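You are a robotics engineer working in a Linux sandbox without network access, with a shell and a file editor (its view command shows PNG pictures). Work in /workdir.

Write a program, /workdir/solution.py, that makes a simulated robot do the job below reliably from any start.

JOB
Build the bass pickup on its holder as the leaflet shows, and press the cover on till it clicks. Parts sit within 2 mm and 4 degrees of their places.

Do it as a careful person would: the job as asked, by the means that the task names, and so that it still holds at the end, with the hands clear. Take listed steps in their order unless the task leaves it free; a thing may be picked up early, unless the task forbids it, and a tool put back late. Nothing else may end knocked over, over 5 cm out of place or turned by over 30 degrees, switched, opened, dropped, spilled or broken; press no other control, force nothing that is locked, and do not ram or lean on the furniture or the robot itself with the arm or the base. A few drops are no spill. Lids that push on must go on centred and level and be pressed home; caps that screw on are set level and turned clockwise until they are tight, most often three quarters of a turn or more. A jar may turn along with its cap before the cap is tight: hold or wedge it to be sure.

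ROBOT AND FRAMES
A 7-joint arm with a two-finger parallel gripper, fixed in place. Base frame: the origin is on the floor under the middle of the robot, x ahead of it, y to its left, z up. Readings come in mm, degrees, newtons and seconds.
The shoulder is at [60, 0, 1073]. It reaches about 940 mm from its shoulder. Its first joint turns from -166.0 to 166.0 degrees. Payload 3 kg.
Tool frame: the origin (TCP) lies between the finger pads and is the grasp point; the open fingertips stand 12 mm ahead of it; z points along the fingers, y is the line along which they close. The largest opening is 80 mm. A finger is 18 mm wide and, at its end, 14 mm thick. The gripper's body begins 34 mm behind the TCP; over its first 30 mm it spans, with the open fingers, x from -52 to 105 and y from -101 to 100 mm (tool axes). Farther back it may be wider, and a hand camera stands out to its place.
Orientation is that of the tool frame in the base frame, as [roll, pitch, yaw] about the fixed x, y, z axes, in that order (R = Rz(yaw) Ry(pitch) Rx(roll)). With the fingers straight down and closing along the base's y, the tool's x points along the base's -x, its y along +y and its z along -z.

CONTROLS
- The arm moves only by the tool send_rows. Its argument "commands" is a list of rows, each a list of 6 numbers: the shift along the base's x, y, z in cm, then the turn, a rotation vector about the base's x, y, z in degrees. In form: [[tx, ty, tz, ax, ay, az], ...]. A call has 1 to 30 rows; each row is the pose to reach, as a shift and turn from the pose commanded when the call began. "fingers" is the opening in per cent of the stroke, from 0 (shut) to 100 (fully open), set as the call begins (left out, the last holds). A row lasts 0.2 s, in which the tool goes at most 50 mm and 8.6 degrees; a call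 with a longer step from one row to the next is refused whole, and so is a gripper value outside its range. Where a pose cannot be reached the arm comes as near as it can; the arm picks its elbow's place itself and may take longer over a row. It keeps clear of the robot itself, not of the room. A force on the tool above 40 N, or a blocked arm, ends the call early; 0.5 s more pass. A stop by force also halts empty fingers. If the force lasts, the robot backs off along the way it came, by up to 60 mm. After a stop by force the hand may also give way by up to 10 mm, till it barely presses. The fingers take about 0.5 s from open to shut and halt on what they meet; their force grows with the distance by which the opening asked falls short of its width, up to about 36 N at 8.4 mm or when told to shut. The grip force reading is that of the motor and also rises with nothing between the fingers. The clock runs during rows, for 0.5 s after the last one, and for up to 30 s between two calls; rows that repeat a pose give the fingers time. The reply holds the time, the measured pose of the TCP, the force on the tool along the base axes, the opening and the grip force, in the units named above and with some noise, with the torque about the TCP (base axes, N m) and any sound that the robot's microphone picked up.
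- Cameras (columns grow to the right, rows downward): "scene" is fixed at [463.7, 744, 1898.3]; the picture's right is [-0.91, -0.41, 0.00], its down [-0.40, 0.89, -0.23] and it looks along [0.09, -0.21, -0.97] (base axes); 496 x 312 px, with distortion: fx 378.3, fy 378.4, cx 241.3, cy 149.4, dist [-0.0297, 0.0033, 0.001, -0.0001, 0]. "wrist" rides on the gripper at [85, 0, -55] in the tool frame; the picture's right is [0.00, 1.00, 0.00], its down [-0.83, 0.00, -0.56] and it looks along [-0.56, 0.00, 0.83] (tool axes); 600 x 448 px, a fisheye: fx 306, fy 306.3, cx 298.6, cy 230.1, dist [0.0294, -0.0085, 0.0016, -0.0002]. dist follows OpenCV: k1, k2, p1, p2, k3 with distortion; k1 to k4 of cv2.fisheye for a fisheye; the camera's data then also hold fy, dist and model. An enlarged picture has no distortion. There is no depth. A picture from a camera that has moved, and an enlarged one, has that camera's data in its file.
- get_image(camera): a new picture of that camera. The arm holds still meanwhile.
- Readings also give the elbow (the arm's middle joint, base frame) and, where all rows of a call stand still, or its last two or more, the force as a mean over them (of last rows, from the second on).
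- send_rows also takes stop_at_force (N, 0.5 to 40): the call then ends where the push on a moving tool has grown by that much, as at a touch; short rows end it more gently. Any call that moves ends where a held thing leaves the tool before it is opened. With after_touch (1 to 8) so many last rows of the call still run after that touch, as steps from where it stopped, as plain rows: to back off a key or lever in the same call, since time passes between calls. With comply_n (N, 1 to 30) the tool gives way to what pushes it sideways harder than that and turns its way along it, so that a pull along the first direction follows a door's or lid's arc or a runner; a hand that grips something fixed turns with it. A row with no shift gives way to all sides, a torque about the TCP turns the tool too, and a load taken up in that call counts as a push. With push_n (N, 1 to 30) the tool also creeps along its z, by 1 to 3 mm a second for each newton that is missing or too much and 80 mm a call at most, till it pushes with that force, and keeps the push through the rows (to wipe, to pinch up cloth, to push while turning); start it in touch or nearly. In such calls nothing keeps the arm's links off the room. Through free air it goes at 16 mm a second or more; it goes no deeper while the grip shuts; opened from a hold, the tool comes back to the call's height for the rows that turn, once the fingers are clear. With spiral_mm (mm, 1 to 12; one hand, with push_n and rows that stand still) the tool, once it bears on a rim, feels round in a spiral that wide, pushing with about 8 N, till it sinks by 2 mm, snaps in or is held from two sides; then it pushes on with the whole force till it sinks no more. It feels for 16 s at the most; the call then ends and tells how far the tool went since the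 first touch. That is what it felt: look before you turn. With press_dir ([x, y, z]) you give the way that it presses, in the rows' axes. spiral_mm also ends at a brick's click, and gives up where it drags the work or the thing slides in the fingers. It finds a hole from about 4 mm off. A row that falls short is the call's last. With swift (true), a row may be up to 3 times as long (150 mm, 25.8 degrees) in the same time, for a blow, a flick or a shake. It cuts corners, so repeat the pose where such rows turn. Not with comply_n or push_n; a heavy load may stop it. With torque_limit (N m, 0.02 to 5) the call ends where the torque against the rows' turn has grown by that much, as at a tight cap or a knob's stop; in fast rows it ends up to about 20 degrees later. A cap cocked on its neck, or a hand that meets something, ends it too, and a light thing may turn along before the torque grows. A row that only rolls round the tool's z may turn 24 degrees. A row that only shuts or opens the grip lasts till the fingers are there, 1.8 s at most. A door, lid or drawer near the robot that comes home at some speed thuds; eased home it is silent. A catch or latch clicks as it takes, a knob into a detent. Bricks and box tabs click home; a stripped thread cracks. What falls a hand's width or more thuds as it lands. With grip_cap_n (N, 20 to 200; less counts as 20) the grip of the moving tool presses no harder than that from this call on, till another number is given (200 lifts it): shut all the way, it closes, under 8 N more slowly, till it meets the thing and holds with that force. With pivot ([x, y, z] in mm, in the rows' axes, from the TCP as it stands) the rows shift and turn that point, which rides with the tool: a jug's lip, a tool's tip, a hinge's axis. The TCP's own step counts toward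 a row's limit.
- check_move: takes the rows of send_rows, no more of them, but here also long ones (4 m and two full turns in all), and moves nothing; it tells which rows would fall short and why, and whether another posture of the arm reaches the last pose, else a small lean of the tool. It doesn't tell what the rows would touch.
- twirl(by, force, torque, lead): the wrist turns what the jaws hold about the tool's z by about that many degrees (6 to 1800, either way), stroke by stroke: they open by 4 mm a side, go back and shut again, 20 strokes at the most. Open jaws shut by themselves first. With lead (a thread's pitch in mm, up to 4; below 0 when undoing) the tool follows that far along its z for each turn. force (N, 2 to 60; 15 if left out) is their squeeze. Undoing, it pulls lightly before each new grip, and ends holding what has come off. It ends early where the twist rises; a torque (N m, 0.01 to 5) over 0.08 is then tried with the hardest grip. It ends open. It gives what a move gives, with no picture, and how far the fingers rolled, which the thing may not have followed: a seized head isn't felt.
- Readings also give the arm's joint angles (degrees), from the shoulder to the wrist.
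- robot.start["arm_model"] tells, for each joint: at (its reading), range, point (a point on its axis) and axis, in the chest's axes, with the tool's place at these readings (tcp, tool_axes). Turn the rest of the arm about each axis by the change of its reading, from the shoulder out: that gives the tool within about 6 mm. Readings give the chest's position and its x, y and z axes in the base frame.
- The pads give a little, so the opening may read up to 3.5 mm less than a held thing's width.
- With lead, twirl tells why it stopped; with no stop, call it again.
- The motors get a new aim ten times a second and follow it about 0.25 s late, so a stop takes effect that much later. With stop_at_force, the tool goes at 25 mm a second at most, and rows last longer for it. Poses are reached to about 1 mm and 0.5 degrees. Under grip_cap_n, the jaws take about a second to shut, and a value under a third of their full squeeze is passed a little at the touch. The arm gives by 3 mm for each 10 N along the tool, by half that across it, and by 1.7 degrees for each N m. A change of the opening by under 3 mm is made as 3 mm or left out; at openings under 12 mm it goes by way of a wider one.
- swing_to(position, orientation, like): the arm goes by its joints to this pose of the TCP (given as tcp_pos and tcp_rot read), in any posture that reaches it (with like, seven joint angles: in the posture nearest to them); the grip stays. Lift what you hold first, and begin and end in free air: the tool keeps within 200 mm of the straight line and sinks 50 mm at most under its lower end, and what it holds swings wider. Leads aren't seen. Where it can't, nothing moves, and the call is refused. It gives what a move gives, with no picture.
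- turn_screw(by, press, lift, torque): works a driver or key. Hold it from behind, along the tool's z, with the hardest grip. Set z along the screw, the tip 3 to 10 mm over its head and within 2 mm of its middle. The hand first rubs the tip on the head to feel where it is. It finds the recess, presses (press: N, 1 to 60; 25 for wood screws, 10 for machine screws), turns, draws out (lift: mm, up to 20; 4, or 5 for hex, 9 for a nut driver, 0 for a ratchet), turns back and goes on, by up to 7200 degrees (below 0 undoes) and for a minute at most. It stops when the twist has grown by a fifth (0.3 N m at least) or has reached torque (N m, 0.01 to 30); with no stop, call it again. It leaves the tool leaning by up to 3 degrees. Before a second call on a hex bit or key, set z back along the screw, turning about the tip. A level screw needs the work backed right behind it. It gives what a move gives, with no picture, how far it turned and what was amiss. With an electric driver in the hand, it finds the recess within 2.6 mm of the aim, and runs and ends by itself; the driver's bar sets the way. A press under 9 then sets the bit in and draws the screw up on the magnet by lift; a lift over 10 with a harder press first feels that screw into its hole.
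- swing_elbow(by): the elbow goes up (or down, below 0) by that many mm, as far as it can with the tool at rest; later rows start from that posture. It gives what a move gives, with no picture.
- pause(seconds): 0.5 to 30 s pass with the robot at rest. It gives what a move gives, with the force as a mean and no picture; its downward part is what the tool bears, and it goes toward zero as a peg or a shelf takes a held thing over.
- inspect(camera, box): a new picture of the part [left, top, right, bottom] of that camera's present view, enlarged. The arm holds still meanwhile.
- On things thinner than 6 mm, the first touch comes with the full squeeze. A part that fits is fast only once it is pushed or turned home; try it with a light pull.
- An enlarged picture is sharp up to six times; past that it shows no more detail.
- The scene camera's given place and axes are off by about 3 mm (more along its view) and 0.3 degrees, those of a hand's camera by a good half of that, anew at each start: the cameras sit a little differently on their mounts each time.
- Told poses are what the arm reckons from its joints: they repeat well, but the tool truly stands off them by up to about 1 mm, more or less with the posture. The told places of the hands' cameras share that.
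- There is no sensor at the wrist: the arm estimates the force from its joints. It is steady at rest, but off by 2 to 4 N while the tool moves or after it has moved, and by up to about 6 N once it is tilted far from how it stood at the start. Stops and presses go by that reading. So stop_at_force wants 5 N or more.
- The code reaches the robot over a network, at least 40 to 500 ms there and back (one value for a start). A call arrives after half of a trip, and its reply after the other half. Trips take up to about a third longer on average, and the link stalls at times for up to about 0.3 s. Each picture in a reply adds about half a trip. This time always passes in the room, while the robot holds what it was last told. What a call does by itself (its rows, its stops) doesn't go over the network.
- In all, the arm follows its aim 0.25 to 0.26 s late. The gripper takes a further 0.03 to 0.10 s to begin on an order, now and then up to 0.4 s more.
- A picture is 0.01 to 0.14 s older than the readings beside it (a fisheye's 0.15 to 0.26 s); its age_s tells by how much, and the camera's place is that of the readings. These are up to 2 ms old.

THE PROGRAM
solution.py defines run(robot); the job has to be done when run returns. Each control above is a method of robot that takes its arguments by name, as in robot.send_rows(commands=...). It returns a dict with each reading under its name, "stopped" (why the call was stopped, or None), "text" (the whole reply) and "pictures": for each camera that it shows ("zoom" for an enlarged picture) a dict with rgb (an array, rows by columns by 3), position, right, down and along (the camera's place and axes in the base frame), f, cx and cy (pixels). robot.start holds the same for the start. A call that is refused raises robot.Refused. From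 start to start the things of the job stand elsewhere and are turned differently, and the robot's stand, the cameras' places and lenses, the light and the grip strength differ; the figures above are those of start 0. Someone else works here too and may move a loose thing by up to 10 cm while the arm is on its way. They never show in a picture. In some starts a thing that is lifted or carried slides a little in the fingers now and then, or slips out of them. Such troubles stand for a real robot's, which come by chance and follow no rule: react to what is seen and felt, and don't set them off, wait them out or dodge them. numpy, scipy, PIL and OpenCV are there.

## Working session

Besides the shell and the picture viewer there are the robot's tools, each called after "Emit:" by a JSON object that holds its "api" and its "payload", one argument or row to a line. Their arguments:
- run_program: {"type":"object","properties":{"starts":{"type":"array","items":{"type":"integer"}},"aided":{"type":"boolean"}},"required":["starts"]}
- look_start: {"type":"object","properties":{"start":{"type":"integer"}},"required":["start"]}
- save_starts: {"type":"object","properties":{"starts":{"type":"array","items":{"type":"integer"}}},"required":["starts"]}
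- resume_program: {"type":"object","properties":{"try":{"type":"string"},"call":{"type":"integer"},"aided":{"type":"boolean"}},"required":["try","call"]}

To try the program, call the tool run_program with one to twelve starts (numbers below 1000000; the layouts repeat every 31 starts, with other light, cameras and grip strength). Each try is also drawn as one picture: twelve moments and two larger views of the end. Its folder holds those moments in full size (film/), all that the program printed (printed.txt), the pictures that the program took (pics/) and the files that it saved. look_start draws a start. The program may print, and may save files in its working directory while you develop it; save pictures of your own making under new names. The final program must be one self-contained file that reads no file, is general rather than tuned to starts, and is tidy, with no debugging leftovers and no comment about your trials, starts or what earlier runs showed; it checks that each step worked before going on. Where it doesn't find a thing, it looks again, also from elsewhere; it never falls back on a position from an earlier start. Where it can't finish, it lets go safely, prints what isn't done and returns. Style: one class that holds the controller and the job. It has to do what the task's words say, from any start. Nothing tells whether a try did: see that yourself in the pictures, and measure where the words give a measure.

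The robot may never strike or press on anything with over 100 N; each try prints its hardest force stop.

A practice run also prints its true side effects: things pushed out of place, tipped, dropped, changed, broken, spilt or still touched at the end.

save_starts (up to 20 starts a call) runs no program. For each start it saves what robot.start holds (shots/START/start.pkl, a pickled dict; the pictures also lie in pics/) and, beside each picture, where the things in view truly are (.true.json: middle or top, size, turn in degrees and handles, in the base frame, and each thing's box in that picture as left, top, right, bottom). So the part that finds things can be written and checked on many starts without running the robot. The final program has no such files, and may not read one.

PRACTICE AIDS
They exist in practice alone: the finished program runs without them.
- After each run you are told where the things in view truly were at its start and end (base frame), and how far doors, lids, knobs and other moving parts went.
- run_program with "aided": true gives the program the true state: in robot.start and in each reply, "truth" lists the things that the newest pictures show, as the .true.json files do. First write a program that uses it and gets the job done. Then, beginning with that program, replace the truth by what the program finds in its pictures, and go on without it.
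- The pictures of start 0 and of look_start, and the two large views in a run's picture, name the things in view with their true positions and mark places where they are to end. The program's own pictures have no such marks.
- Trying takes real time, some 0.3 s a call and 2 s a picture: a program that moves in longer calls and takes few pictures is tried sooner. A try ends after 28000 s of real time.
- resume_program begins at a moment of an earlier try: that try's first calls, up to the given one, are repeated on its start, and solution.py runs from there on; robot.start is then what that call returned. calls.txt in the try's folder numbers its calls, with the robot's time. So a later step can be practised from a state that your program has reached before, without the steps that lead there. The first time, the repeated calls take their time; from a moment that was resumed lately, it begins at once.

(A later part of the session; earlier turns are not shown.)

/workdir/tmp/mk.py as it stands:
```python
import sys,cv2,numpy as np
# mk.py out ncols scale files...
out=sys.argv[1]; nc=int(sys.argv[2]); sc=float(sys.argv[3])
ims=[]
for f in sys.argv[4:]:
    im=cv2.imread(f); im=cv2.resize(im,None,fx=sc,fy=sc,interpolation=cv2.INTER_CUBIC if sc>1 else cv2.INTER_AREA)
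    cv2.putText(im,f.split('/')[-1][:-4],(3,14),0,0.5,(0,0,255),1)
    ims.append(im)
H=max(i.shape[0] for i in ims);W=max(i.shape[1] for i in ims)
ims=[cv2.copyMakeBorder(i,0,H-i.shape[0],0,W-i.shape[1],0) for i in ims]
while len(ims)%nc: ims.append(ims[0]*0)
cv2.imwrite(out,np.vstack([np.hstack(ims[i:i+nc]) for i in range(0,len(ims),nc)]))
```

Emit:
{"api": "run_program", "payload": {
  "starts": [12,13,14,15,16,17,18,19,20,21],
  "aided": true
}}

```text
start 12: the program ran to its end; ended at 12 s after 11 calls; force stops 0; side effects: none; picture: runs/012_start12/film.png
truly, at the start (base frame, mm): pickup baseplate middle [309.0, 614.0, 925.0], turned -90.0 degrees; bar magnet middle [549.0, 572.0, 911.0], turned 78.0 degrees; wound coil middle [579.0, 577.0, 907.0], turned -70.0 degrees; pole piece middle [415.0, 448.0, 909.0], turned 93.0 degrees; pole piece middle [343.0, 437.0, 909.0], turned -8.0 degrees; pickup cover middle [679.0, 556.0, 912.0], turned 128.0 degrees; pickup parts board middle [292.0, 579.0, 908.0], turned -180.0 degrees
truly, at the end (base frame, mm): pickup baseplate middle [309.0, 614.0, 925.0], turned -90.0 degrees; bar magnet middle [549.0, 572.0, 911.0], turned 78.0 degrees; wound coil middle [579.0, 577.0, 907.0], turned -70.0 degrees; pole piece middle [643.0, 479.0, 909.0], turned 84.0 degrees; pole piece middle [510.0, 642.0, 909.0], turned -126.0 degrees; pickup cover middle [679.0, 556.0, 912.0], turned 128.0 degrees; leaflet middle [455.0, 308.0, 1033.0], turned 180.0 degrees; pickup parts board middle [292.0, 579.0, 908.0], turned -180.0 degrees

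start 13: the program ran to its end; ended at 5 s after 5 calls; force stops 0; side effects: none; picture: runs/012_start13/film.png
truly, at the start (base frame, mm): 
truly, at the end (base frame, mm):

start 14: the program ran to its end; ended at 9 s after 11 calls; force stops 0; side effects: none; picture: runs/012_start14/film.png
truly, at the start (base frame, mm): pickup baseplate middle [270.0, 673.0, 925.0], turned -93.0 degrees; bar magnet middle [251.0, 528.0, 915.0], turned -80.0 degrees; wound coil middle [535.0, 540.0, 907.0], turned 79.0 degrees; pole piece middle [392.0, 714.0, 909.0], turned 74.0 degrees; pole piece middle [460.0, 681.0, 909.0], turned -82.0 degrees; pole piece middle [462.0, 531.0, 909.0], turned -180.0 degrees; pole piece middle [324.0, 700.0, 909.0], turned -116.0 degrees; pickup cover middle [577.0, 656.0, 912.0], turned 102.0 degrees; leaflet middle [405.0, 358.0, 1033.0], turned 180.0 degrees; pickup parts board middle [250.0, 639.0, 908.0], turned 177.0 degrees
truly, at the end (base frame, mm): pickup baseplate middle [270.0, 673.0, 925.0], turned -93.0 degrees; bar magnet middle [251.0, 528.0, 915.0], turned -80.0 degrees; wound coil middle [535.0, 540.0, 907.0], turned 79.0 degrees; pole piece middle [392.0, 714.0, 909.0], turned 74.0 degrees; pole piece middle [460.0, 681.0, 909.0], turned -82.0 degrees; pole piece middle [324.0, 700.0, 909.0], turned -116.0 degrees; pickup cover middle [577.0, 656.0, 912.0], turned 102.0 degrees; leaflet middle [405.0, 358.0, 1033.0], turned 180.0 degrees; pickup parts board middle [250.0, 639.0, 908.0], turned 177.0 degrees

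start 15: the program ran to its end; ended at 11 s after 11 calls; force stops 0; side effects: none; picture: runs/012_start15/film.png
truly, at the start (base frame, mm): pickup baseplate middle [501.0, 473.0, 925.0], turned -131.0 degrees; bar magnet middle [632.0, 269.0, 903.0], turned -135.0 degrees; wound coil middle [634.0, 231.0, 907.0], turned -157.0 degrees; pole piece middle [747.0, 272.0, 909.0], turned 34.0 degrees; pole piece middle [593.0, 456.0, 909.0], turned -40.0 degrees; pole piece middle [711.0, 263.0, 909.0], turned 32.0 degrees; pole piece middle [567.0, 302.0, 909.0], turned 152.0 degrees; pickup cover middle [791.0, 230.0, 912.0], turned -135.0 degrees; outer handscrew handle middle [720.0, -50.0, 926.0], turned to -0.0 degrees (shut 0.0, open 360.0); blue masking tape roll middle [792.0, -87.0, 971.0], turned 135.0 degrees; handscrew jaw middle [783.0, -103.0, 925.0], turned to -0.0 degrees (shut -12.0, open 38.0); leaflet middle [398.0, 179.0, 1033.0], turned 135.0 degrees; wooden handscrew clamp middle [835.0, -104.0, 925.0], turned 72.0 degrees; steel hook rule middle [863.0, -262.0, 907.0], turned 25.0 degrees
truly, at the end (base frame, mm): pickup baseplate middle [501.0, 473.0, 925.0], turned -131.0 degrees; bar magnet middle [632.0, 269.0, 903.0], turned -135.0 degrees; wound coil middle [634.0, 231.0, 907.0], turned -157.0 degrees; pole piece middle [747.0, 272.0, 909.0], turned 34.0 degrees; pole piece middle [593.0, 456.0, 909.0], turned -40.0 degrees; pole piece middle [711.0, 263.0, 909.0], turned 32.0 degrees; pole piece middle [567.0, 302.0, 909.0], turned 152.0 degrees; pickup cover middle [791.0, 230.0, 912.0], turned -135.0 degrees; pickup parts board middle [464.0, 458.0, 908.0], turned 139.0 degrees; leaflet middle [398.0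, 179.0, 1033.0], turned 135.0 degrees
truly, parts that move: outer handscrew handle turns from 0 (shut) to 360 (open) degrees: -0 at the start, -0 to -0 on the way, -0 at the end; handscrew jaw turns from -12 (shut) to 38 (open) degrees: -0 at the start, -0 to -0 on the way, -0 at the end

start 16: the program ran to its end; ended at 9 s after 11 calls; force stops 0; side effects: none; picture: runs/012_start16/film.png
truly, at the start (base frame, mm): pickup baseplate middle [201.0, 595.0, 925.0], turned 85.0 degrees; bar magnet middle [194.0, 504.0, 920.0], turned -9.0 degrees; wound coil middle [579.0, 505.0, 907.0], turned 169.0 degrees; pole piece middle [335.0, 605.0, 909.0], turned 176.0 degrees; pole piece middle [503.0, 443.0, 909.0], turned 89.0 degrees; pole piece middle [446.0, 624.0, 909.0], turned -10.0 degrees; pole piece middle [274.0, 474.0, 909.0], turned -163.0 degrees; pickup cover middle [530.0, 587.0, 912.0], turned -12.0 degrees; leaflet middle [366.0, 319.0, 1033.0], turned -180.0 degrees; outer handscrew handle middle [745.0, 373.0, 926.0], turned to -0.0 degrees (shut 0.0, open 360.0); pickup parts board middle [207.0, 569.0, 908.0], turned -178.0 degrees
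truly, at the end (base frame, mm): pickup baseplate middle [201.0, 595.0, 925.0], turned 85.0 degrees; bar magnet middle [194.0, 504.0, 920.0], turned -9.0 degrees; wound coil middle [579.0, 505.0, 907.0], turned 169.0 degrees; pole piece middle [335.0, 605.0, 909.0], turned 176.0 degrees; pole piece middle [503.0, 443.0, 909.0], turned 89.0 degrees; pole piece middle [446.0, 624.0, 909.0], turned -10.0 degrees; pole piece middle [274.0, 474.0, 909.0], turned -163.0 degrees; pickup cover middle [530.0, 587.0, 912.0], turned -12.0 degrees; leaflet middle [366.0, 319.0, 1033.0], turned -180.0 degrees; pickup parts board middle [207.0, 569.0, 908.0], turned -178.0 degrees
truly, parts that move: outer handscrew handle turns from 0 (shut) to 360 (open) degrees: -0 at the start, -0 to -0 on the way, -0 at the end

start 17: the program ran to its end; ended at 8 s after 11 calls; force stops 0; side effects: none; picture: runs/012_start17/film.png
truly, at the start (base frame, mm): pickup baseplate middle [522.0, 524.0, 917.0], turned 134.0 degrees; bar magnet middle [515.0, 311.0, 903.0], turned -137.0 degrees; wound coil middle [157.0, 596.0, 907.0], turned -41.0 degrees; pole piece middle [387.0, 584.0, 909.0], turned -46.0 degrees; pole piece middle [450.0, 545.0, 909.0], turned -119.0 degrees; pole piece middle [440.0, 594.0, 909.0], turned 159.0 degrees; pole piece middle [470.0, 430.0, 909.0], turned -72.0 degrees; pickup cover middle [308.0, 612.0, 912.0], turned -6.0 degrees; pickup parts board middle [511.0, 391.0, 908.0], turned -45.0 degrees
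truly, at the end (base frame, mm): pickup baseplate middle [522.0, 524.0, 917.0], turned 134.0 degrees; bar magnet middle [515.0, 311.0, 903.0], turned -137.0 degrees; wound coil middle [157.0, 596.0, 907.0], turned -41.0 degrees; pole piece middle [450.0, 545.0, 909.0], turned -119.0 degrees; pole piece middle [470.0, 430.0, 909.0], turned -72.0 degrees; pickup cover middle [308.0, 612.0, 912.0], turned -6.0 degrees; leaflet middle [514.0, 737.0, 1033.0], turned -49.0 degrees; pickup parts board middle [511.0, 391.0, 908.0], turned -45.0 degrees

start 18: the program ran to its end; ended at 7 s after 11 calls; force stops 0; side effects: none; picture: runs/012_start18/film.png
truly, at the start (base frame, mm): pickup baseplate middle [321.0, 367.0, 918.0], turned 169.0 degrees; bar magnet middle [350.0, 629.0, 903.0], turned 161.0 degrees; wound coil middle [88.0, 609.0, 907.0], turned 155.0 degrees; pole piece middle [416.0, 458.0, 909.0], turned 49.0 degrees; pole piece middle [301.0, 679.0, 909.0], turned 83.0 degrees; pole piece middle [457.0, 524.0, 909.0], turned -147.0 degrees; pickup cover middle [237.0, 671.0, 912.0], turned 137.0 degrees; pickup parts board middle [431.0, 373.0, 908.0], turned -42.0 degrees
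truly, at the end (base frame, mm): pickup baseplate middle [321.0, 367.0, 918.0], turned 169.0 degrees; bar magnet middle [350.0, 629.0, 903.0], turned 161.0 degrees; wound coil middle [88.0, 609.0, 907.0], turned 155.0 degrees; pole piece middle [416.0, 598.0, 909.0], turned -74.0 degrees; pole piece middle [301.0, 679.0, 909.0], turned 83.0 degrees; pickup cover middle [237.0, 671.0, 912.0], turned 137.0 degrees; leaflet middle [521.0, 670.0, 1033.0], turned -45.0 degrees; pickup parts board middle [431.0, 373.0, 908.0], turned -42.0 degrees

start 19: the program ran to its end; ended at 11 s after 11 calls; force stops 0; side effects: none; picture: runs/012_start19/film.png
truly, at the start (base frame, mm): pickup baseplate middle [302.0, 622.0, 925.0], turned -91.0 degrees; bar magnet middle [523.0, 696.0, 903.0], turned 95.0 degrees; wound coil middle [615.0, 669.0, 907.0], turned 87.0 degrees; pole piece middle [560.0, 486.0, 909.0], turned -178.0 degrees; pole piece middle [329.0, 716.0, 909.0], turned -143.0 degrees; pole piece middle [575.0, 570.0, 909.0], turned -62.0 degrees; pole piece middle [453.0, 564.0, 909.0], turned -146.0 degrees; pickup cover middle [527.0, 595.0, 912.0], turned 101.0 degrees; leaflet middle [398.0, 357.0, 1033.0], turned -179.0 degrees; pickup parts board middle [284.0, 587.0, 908.0], turned 179.0 degrees
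truly, at the end (base frame, mm): pickup baseplate middle [302.0, 622.0, 925.0], turned -91.0 degrees; bar magnet middle [523.0, 696.0, 903.0], turned 95.0 degrees; wound coil middle [615.0, 669.0, 907.0], turned 87.0 degrees; pole piece middle [560.0, 486.0, 909.0], turned -178.0 degrees; pole piece middle [329.0, 716.0, 909.0], turned -143.0 degrees; pole piece middle [575.0, 570.0, 909.0], turned -62.0 degrees; pole piece middle [453.0, 564.0, 909.0], turned -146.0 degrees; pickup cover middle [527.0, 595.0, 912.0], turned 101.0 degrees; leaflet middle [398.0, 357.0, 1033.0], turned -179.0 degrees; pickup parts board middle [284.0, 587.0, 908.0], turned 179.0 degrees

start 20: the program ran to its end; ended at 11 s after 11 calls; force stops 0; side effects: none; picture: runs/012_start20/film.png
truly, at the start (base frame, mm): pickup baseplate middle [569.0, 404.0, 915.0], turned 20.0 degrees; bar magnet middle [334.0, 426.0, 920.0], turned -142.0 degrees; wound coil middle [631.0, 420.0, 907.0], turned -106.0 degrees; pole piece middle [692.0, 498.0, 909.0], turned 132.0 degrees; pole piece middle [462.0, 460.0, 909.0], turned -151.0 degrees; pole piece middle [424.0, 409.0, 909.0], turned -114.0 degrees; pole piece middle [424.0, 443.0, 905.0], turned -92.0 degrees; pickup cover middle [699.0, 567.0, 912.0], turned 19.0 degrees; leaflet middle [505.0, 258.0, 1033.0], turned 180.0 degrees
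truly, at the end (base frame, mm): pickup baseplate middle [569.0, 404.0, 915.0], turned 20.0 degrees; bar magnet middle [334.0, 426.0, 920.0], turned -142.0 degrees; wound coil middle [631.0, 420.0, 907.0], turned -106.0 degrees; pole piece middle [692.0, 498.0, 909.0], turned 132.0 degrees; pole piece middle [462.0, 460.0, 909.0], turned -151.0 degrees; pole piece middle [424.0, 409.0, 909.0], turned -114.0 degrees; pole piece middle [424.0, 443.0, 905.0], turned -92.0 degrees; pickup cover middle [699.0, 567.0, 912.0], turned 19.0 degrees; leaflet middle [505.0, 258.0, 1033.0], turned 180.0 degrees; pickup parts board middle [365.0, 512.0, 908.0], turned 180.0 degrees

start 21: the program ran to its end; ended at 8 s after 11 calls; force stops 0; side effects: none; picture: runs/012_start21/film.png
truly, at the start (base frame, mm): pickup baseplate middle [343.0, 456.0, 925.0], turned 83.0 degrees; bar magnet middle [429.0, 553.0, 903.0], turned -66.0 degrees; wound coil middle [601.0, 414.0, 907.0], turned -94.0 degrees; pole piece middle [625.0, 350.0, 909.0], turned -46.0 degrees; pole piece middle [437.0, 410.0, 909.0], turned -31.0 degrees; pole piece middle [367.0, 322.0, 909.0], turned -178.0 degrees; pole piece middle [479.0, 565.0, 909.0], turned -84.0 degrees; pickup cover middle [590.0, 524.0, 912.0], turned -106.0 degrees; pickup parts board middle [329.0, 480.0, 908.0], turned 174.0 degrees; leaflet middle [455.0, 208.0, 1033.0], turned 180.0 degrees
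truly, at the end (base frame, mm): pickup baseplate middle [343.0, 456.0, 925.0], turned 83.0 degrees; bar magnet middle [429.0, 553.0, 903.0], turned -66.0 degrees; wound coil middle [601.0, 414.0, 907.0], turned -94.0 degrees; pole piece middle [625.0, 350.0, 909.0], turned -46.0 degrees; pole piece middle [437.0, 410.0, 909.0], turned -31.0 degrees; pole piece middle [367.0, 322.0, 909.0], turned -178.0 degrees; pole piece middle [479.0, 565.0, 909.0], turned -84.0 degrees; pickup cover middle [590.0, 524.0, 912.0], turned -106.0 degrees; leaflet middle [455.0, 208.0, 1033.0], turned 180.0 degrees; pickup parts board middle [329.0, 480.0, 908.0], turned 174.0 degrees
```

Emit:
{"api": "run_program", "payload": {
  "starts": [22,23,24,25,26,27,28,29,30],
  "aided": true
}}

```text
start 22: the program ran to its end; ended at 9 s after 11 calls; force stops 0; side effects: none; picture: runs/013_start22/film.png
truly, at the start (base frame, mm): pickup baseplate middle [543.0, 184.0, 923.0], turned -25.0 degrees; bar magnet middle [614.0, 364.0, 903.0], turned 39.0 degrees; wound coil middle [516.0, 454.0, 907.0], turned 18.0 degrees; pole piece middle [378.0, 528.0, 909.0], turned 13.0 degrees; pole piece middle [321.0, 379.0, 909.0], turned -26.0 degrees; pole piece middle [397.0, 431.0, 909.0], turned -125.0 degrees; pole piece middle [438.0, 461.0, 909.0], turned 35.0 degrees; pickup cover middle [327.0, 569.0, 912.0], turned -110.0 degrees
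truly, at the end (base frame, mm): pickup baseplate middle [543.0, 184.0, 923.0], turned -25.0 degrees; bar magnet middle [614.0, 364.0, 903.0], turned 39.0 degrees; wound coil middle [516.0, 454.0, 907.0], turned 18.0 degrees; pole piece middle [378.0, 528.0, 909.0], turned 13.0 degrees; pole piece middle [321.0, 379.0, 909.0], turned -26.0 degrees; pole piece middle [397.0, 431.0, 909.0], turned -125.0 degrees; pole piece middle [438.0, 461.0, 909.0], turned 35.0 degrees; pickup cover middle [327.0, 569.0, 912.0], turned -110.0 degrees; leaflet middle [662.0, 528.0, 1033.0], turned -45.0 degrees; pickup parts board middle [597.0, 246.0, 908.0], turned -45.0 degrees

start 23: the program ran to its end; ended at 10 s after 11 calls; force stops 0; side effects: none; picture: runs/013_start23/film.png
truly, at the start (base frame, mm): pickup baseplate middle [421.0, 335.0, 913.0], turned -106.0 degrees; bar magnet middle [582.0, 364.0, 903.0], turned 67.0 degrees; wound coil middle [420.0, 547.0, 907.0], turned -172.0 degrees; pole piece middle [388.0, 459.0, 909.0], turned -84.0 degrees; pickup cover middle [547.0, 601.0, 912.0], turned 95.0 degrees
truly, at the end (base frame, mm): pickup baseplate middle [421.0, 335.0, 913.0], turned -106.0 degrees; bar magnet middle [582.0, 364.0, 903.0], turned 67.0 degrees; wound coil middle [420.0, 547.0, 907.0], turned -172.0 degrees; pole piece middle [566.0, 462.0, 909.0], turned 172.0 degrees; pole piece middle [388.0, 459.0, 909.0], turned -84.0 degrees; pickup cover middle [547.0, 601.0, 912.0], turned 95.0 degrees; leaflet middle [744.0, 409.0, 1033.0], turned -90.0 degrees; pickup parts board middle [505.0, 243.0, 908.0], turned -89.0 degrees

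start 24: the program ran to its end; ended at 8 s after 11 calls; force stops 0; side effects: none; picture: runs/013_start24/film.png
truly, at the start (base frame, mm): pickup baseplate middle [533.0, 268.0, 913.0], turned 38.0 degrees; bar magnet middle [322.0, 465.0, 903.0], turned -146.0 degrees; wound coil middle [296.0, 405.0, 907.0], turned 145.0 degrees; pole piece middle [373.0, 330.0, 909.0], turned 108.0 degrees; pole piece middle [518.0, 504.0, 909.0], turned -124.0 degrees; pole piece middle [465.0, 482.0, 909.0], turned 18.0 degrees; pole piece middle [380.0, 537.0, 909.0], turned 22.0 degrees; pickup cover middle [273.0, 545.0, 912.0], turned 113.0 degrees; pickup parts board middle [516.0, 331.0, 908.0], turned -52.0 degrees; leaflet middle [592.0, 599.0, 1033.0], turned -45.0 degrees
truly, at the end (base frame, mm): pickup baseplate middle [533.0, 268.0, 913.0], turned 38.0 degrees; bar magnet middle [322.0, 465.0, 903.0], turned -146.0 degrees; wound coil middle [296.0, 405.0, 907.0], turned 145.0 degrees; pole piece middle [373.0, 330.0, 909.0], turned 108.0 degrees; pole piece middle [380.0, 537.0, 909.0], turned 22.0 degrees; pickup cover middle [273.0, 545.0, 912.0], turned 113.0 degrees; leaflet middle [592.0, 599.0, 1033.0], turned -45.0 degrees; pickup parts board middle [516.0, 331.0, 908.0], turned -52.0 degrees

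start 25: the program ran to its end; ended at 12 s after 11 calls; force stops 0; side effects: none; picture: runs/013_start25/film.png
truly, at the start (base frame, mm): pickup baseplate middle [333.0, 647.0, 925.0], turned -90.0 degrees; bar magnet middle [269.0, 600.0, 912.0], turned 154.0 degrees; wound coil middle [693.0, 619.0, 907.0], turned -19.0 degrees; pole piece middle [285.0, 690.0, 918.0], turned 91.0 degrees; pole piece middle [393.0, 550.0, 909.0], turned 2.0 degrees; pole piece middle [415.0, 701.0, 909.0], turned -129.0 degrees; pole piece middle [569.0, 508.0, 909.0], turned 81.0 degrees; pickup cover middle [670.0, 527.0, 912.0], turned -146.0 degrees; pickup parts board middle [315.0, 612.0, 908.0], turned -180.0 degrees; leaflet middle [452.0, 353.0, 1033.0], turned 179.0 degrees
truly, at the end (base frame, mm): pickup baseplate middle [333.0, 647.0, 925.0], turned -90.0 degrees; bar magnet middle [269.0, 600.0, 912.0], turned 154.0 degrees; wound coil middle [693.0, 619.0, 907.0], turned -19.0 degrees; pole piece middle [285.0, 690.0, 918.0], turned 91.0 degrees; pole piece middle [393.0, 550.0, 909.0], turned 2.0 degrees; pole piece middle [415.0, 701.0, 909.0], turned -129.0 degrees; pole piece middle [569.0, 508.0, 909.0], turned 81.0 degrees; pickup cover middle [670.0, 527.0, 912.0], turned -146.0 degrees; leaflet middle [452.0, 353.0, 1033.0], turned 179.0 degrees; pickup parts board middle [315.0, 612.0, 908.0], turned -180.0 degrees
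[616. 594. 900.] 814.0 0 [ 36.  55.   0.  30.  23. 110.  92.] 195.3 [ 660.  553. 1309.]

start 26: the program ran to its end; ended at 9 s after 11 calls; force stops 0; side effects: none; picture: runs/013_start26/film.png
truly, at the start (base frame, mm): pickup baseplate middle [543.0, 548.0, 911.0], turned 33.0 degrees; bar magnet middle [617.0, 423.0, 903.0], turned 11.0 degrees; wound coil middle [738.0, 410.0, 907.0], turned 154.0 degrees; pole piece middle [450.0, 357.0, 909.0], turned -14.0 degrees; pole piece middle [375.0, 503.0, 918.0], turned 127.0 degrees; pole piece middle [534.0, 348.0, 909.0], turned 159.0 degrees; pole piece middle [597.0, 386.0, 909.0], turned 119.0 degrees; pickup cover middle [692.0, 550.0, 912.0], turned -96.0 degrees; leaflet middle [510.0, 208.0, 1033.0], turned 180.0 degrees; pickup parts board middle [366.0, 456.0, 908.0], turned 178.0 degrees
truly, at the end (base frame, mm): pickup baseplate middle [543.0, 548.0, 911.0], turned 33.0 degrees; bar magnet middle [617.0, 423.0, 903.0], turned 11.0 degrees; wound coil middle [738.0, 410.0, 907.0], turned 154.0 degrees; pole piece middle [450.0, 357.0, 909.0], turned -14.0 degrees; pole piece middle [375.0, 503.0, 918.0], turned 127.0 degrees; pole piece middle [534.0, 348.0, 909.0], turned 159.0 degrees; pole piece middle [597.0, 386.0, 909.0], turned 119.0 degrees; pickup cover middle [692.0, 550.0, 912.0], turned -96.0 degrees; leaflet middle [510.0, 208.0, 1033.0], turned 180.0 degrees; pickup parts board middle [366.0, 456.0, 908.0], turned 178.0 degrees

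start 27: the program ran to its end; ended at 14 s after 11 calls; force stops 0; side effects: none; picture: runs/013_start27/film.png
truly, at the start (base frame, mm): pickup baseplate middle [584.0, 430.0, 908.0], turned 179.0 degrees; bar magnet middle [313.0, 420.0, 906.0], turned -57.0 degrees; wound coil middle [729.0, 490.0, 907.0], turned 102.0 degrees; pole piece middle [399.0, 379.0, 909.0], turned -126.0 degrees; pole piece middle [381.0, 554.0, 918.0], turned 92.0 degrees; pole piece middle [403.0, 597.0, 905.0], turned 117.0 degrees; pole piece middle [597.0, 531.0, 909.0], turned 143.0 degrees; pickup cover middle [768.0, 596.0, 912.0], turned 145.0 degrees; leaflet middle [505.0, 258.0, 1033.0], turned 180.0 degrees; pickup parts board middle [356.0, 531.0, 908.0], turned -172.0 degrees
truly, at the end (base frame, mm): pickup baseplate middle [584.0, 430.0, 908.0], turned 179.0 degrees; bar magnet middle [313.0, 420.0, 906.0], turned -57.0 degrees; wound coil middle [729.0, 490.0, 907.0], turned 102.0 degrees; pole piece middle [399.0, 379.0, 909.0], turned -126.0 degrees; pole piece middle [403.0, 597.0, 905.0], turned 117.0 degrees; pole piece middle [597.0, 531.0, 909.0], turned 143.0 degrees; pickup cover middle [768.0, 596.0, 912.0], turned 145.0 degrees; leaflet middle [505.0, 258.0, 1033.0], turned 180.0 degrees; pickup parts board middle [356.0, 531.0, 908.0], turned -172.0 degrees

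start 28: the program ran to its end; ended at 15 s after 11 calls; force stops 0; side effects: none; picture: runs/013_start28/film.png
truly, at the start (base frame, mm): pickup baseplate middle [440.0, 680.0, 910.0], turned -169.0 degrees; bar magnet middle [375.0, 528.0, 906.0], turned 87.0 degrees; wound coil middle [625.0, 548.0, 907.0], turned -22.0 degrees; pickup cover middle [605.0, 704.0, 912.0], turned 38.0 degrees
truly, at the end (base frame, mm): pickup baseplate middle [440.0, 680.0, 910.0], turned -169.0 degrees; bar magnet middle [375.0, 528.0, 906.0], turned 87.0 degrees; wound coil middle [625.0, 548.0, 907.0], turned -22.0 degrees; pole piece middle [313.0, 501.0, 909.0], turned 38.0 degrees; pole piece middle [556.0, 529.0, 909.0], turned -74.0 degrees; pole piece middle [487.0, 473.0, 909.0], turned -20.0 degrees; pickup cover middle [605.0, 704.0, 912.0], turned 38.0 degrees; leaflet middle [455.0, 358.0, 1033.0], turned 180.0 degrees; pickup parts board middle [315.0, 612.0, 908.0], turned 180.0 degrees

start 29: the program ran to its end; ended at 13 s after 11 calls; force stops 0; side effects: none; picture: runs/013_start29/film.png
truly, at the start (base frame, mm): pickup baseplate middle [537.0, 570.0, 908.0], turned -33.0 degrees; bar magnet middle [401.0, 483.0, 919.0], turned -169.0 degrees; wound coil middle [668.0, 381.0, 907.0], turned -116.0 degrees; pole piece middle [569.0, 410.0, 909.0], turned -123.0 degrees; pole piece middle [402.0, 336.0, 909.0], turned 97.0 degrees; pole piece middle [510.0, 350.0, 909.0], turned 66.0 degrees; pickup cover middle [670.0, 544.0, 912.0], turned -52.0 degrees; leaflet middle [505.0, 208.0, 1033.0], turned 180.0 degrees
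truly, at the end (base frame, mm): pickup baseplate middle [537.0, 570.0, 908.0], turned -33.0 degrees; bar magnet middle [401.0, 483.0, 919.0], turned -169.0 degrees; wound coil middle [668.0, 381.0, 907.0], turned -116.0 degrees; pole piece middle [569.0, 410.0, 909.0], turned -123.0 degrees; pole piece middle [596.0, 460.0, 909.0], turned 145.0 degrees; pole piece middle [402.0, 336.0, 909.0], turned 97.0 degrees; pole piece middle [510.0, 350.0, 909.0], turned 66.0 degrees; pickup cover middle [670.0, 544.0, 912.0], turned -52.0 degrees; leaflet middle [505.0, 208.0, 1033.0], turned 180.0 degrees; pickup parts board middle [358.0, 480.0, 908.0], turned -179.0 degrees
truly, parts that move: outer handscrew handle turns from 0 (shut) to 360 (open) degrees: -0 at the start, -0 to -0 on the way, -0 at the end

start 30: the program ran to its end; ended at 9 s after 11 calls; force stops 0; side effects: none; picture: runs/013_start30/film.png
truly, at the start (base frame, mm): pickup baseplate middle [349.0, 650.0, 921.0], turned -143.0 degrees; bar magnet middle [479.0, 705.0, 903.0], turned 18.0 degrees; wound coil middle [489.0, 525.0, 907.0], turned -140.0 degrees; pole piece middle [626.0, 502.0, 909.0], turned -89.0 degrees; pole piece middle [381.0, 562.0, 909.0], turned -108.0 degrees; pole piece middle [593.0, 479.0, 909.0], turned 78.0 degrees; pole piece middle [560.0, 619.0, 909.0], turned 100.0 degrees; pickup cover middle [674.0, 622.0, 912.0], turned 28.0 degrees; leaflet middle [456.0, 356.0, 1033.0], turned -179.0 degrees
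truly, at the end (base frame, mm): pickup baseplate middle [349.0, 650.0, 921.0], turned -143.0 degrees; bar magnet middle [479.0, 705.0, 903.0], turned 18.0 degrees; wound coil middle [489.0, 525.0, 907.0], turned -140.0 degrees; pole piece middle [626.0, 502.0, 909.0], turned -89.0 degrees; pole piece middle [381.0, 562.0, 909.0], turned -108.0 degrees; pole piece middle [593.0, 479.0, 909.0], turned 78.0 degrees; pole piece middle [560.0, 619.0, 909.0], turned 100.0 degrees; pickup cover middle [674.0, 622.0, 912.0], turned 28.0 degrees; leaflet middle [456.0, 356.0, 1033.0], turned -179.0 degrees; pickup parts board middle [308.0, 617.0, 908.0], turned 178.0 degrees
```

```bash
cd /workdir; ls runs/012_start13/pics; python tmp/mk.py tmp/a.png 3 1 runs/012_start13/pics/*.png
```

```text
000_scene.json
000_scene.png
000_wrist.json
000_wrist.png
004_zoom.json
004_zoom.png
006_wrist.json
006_wrist.png
```

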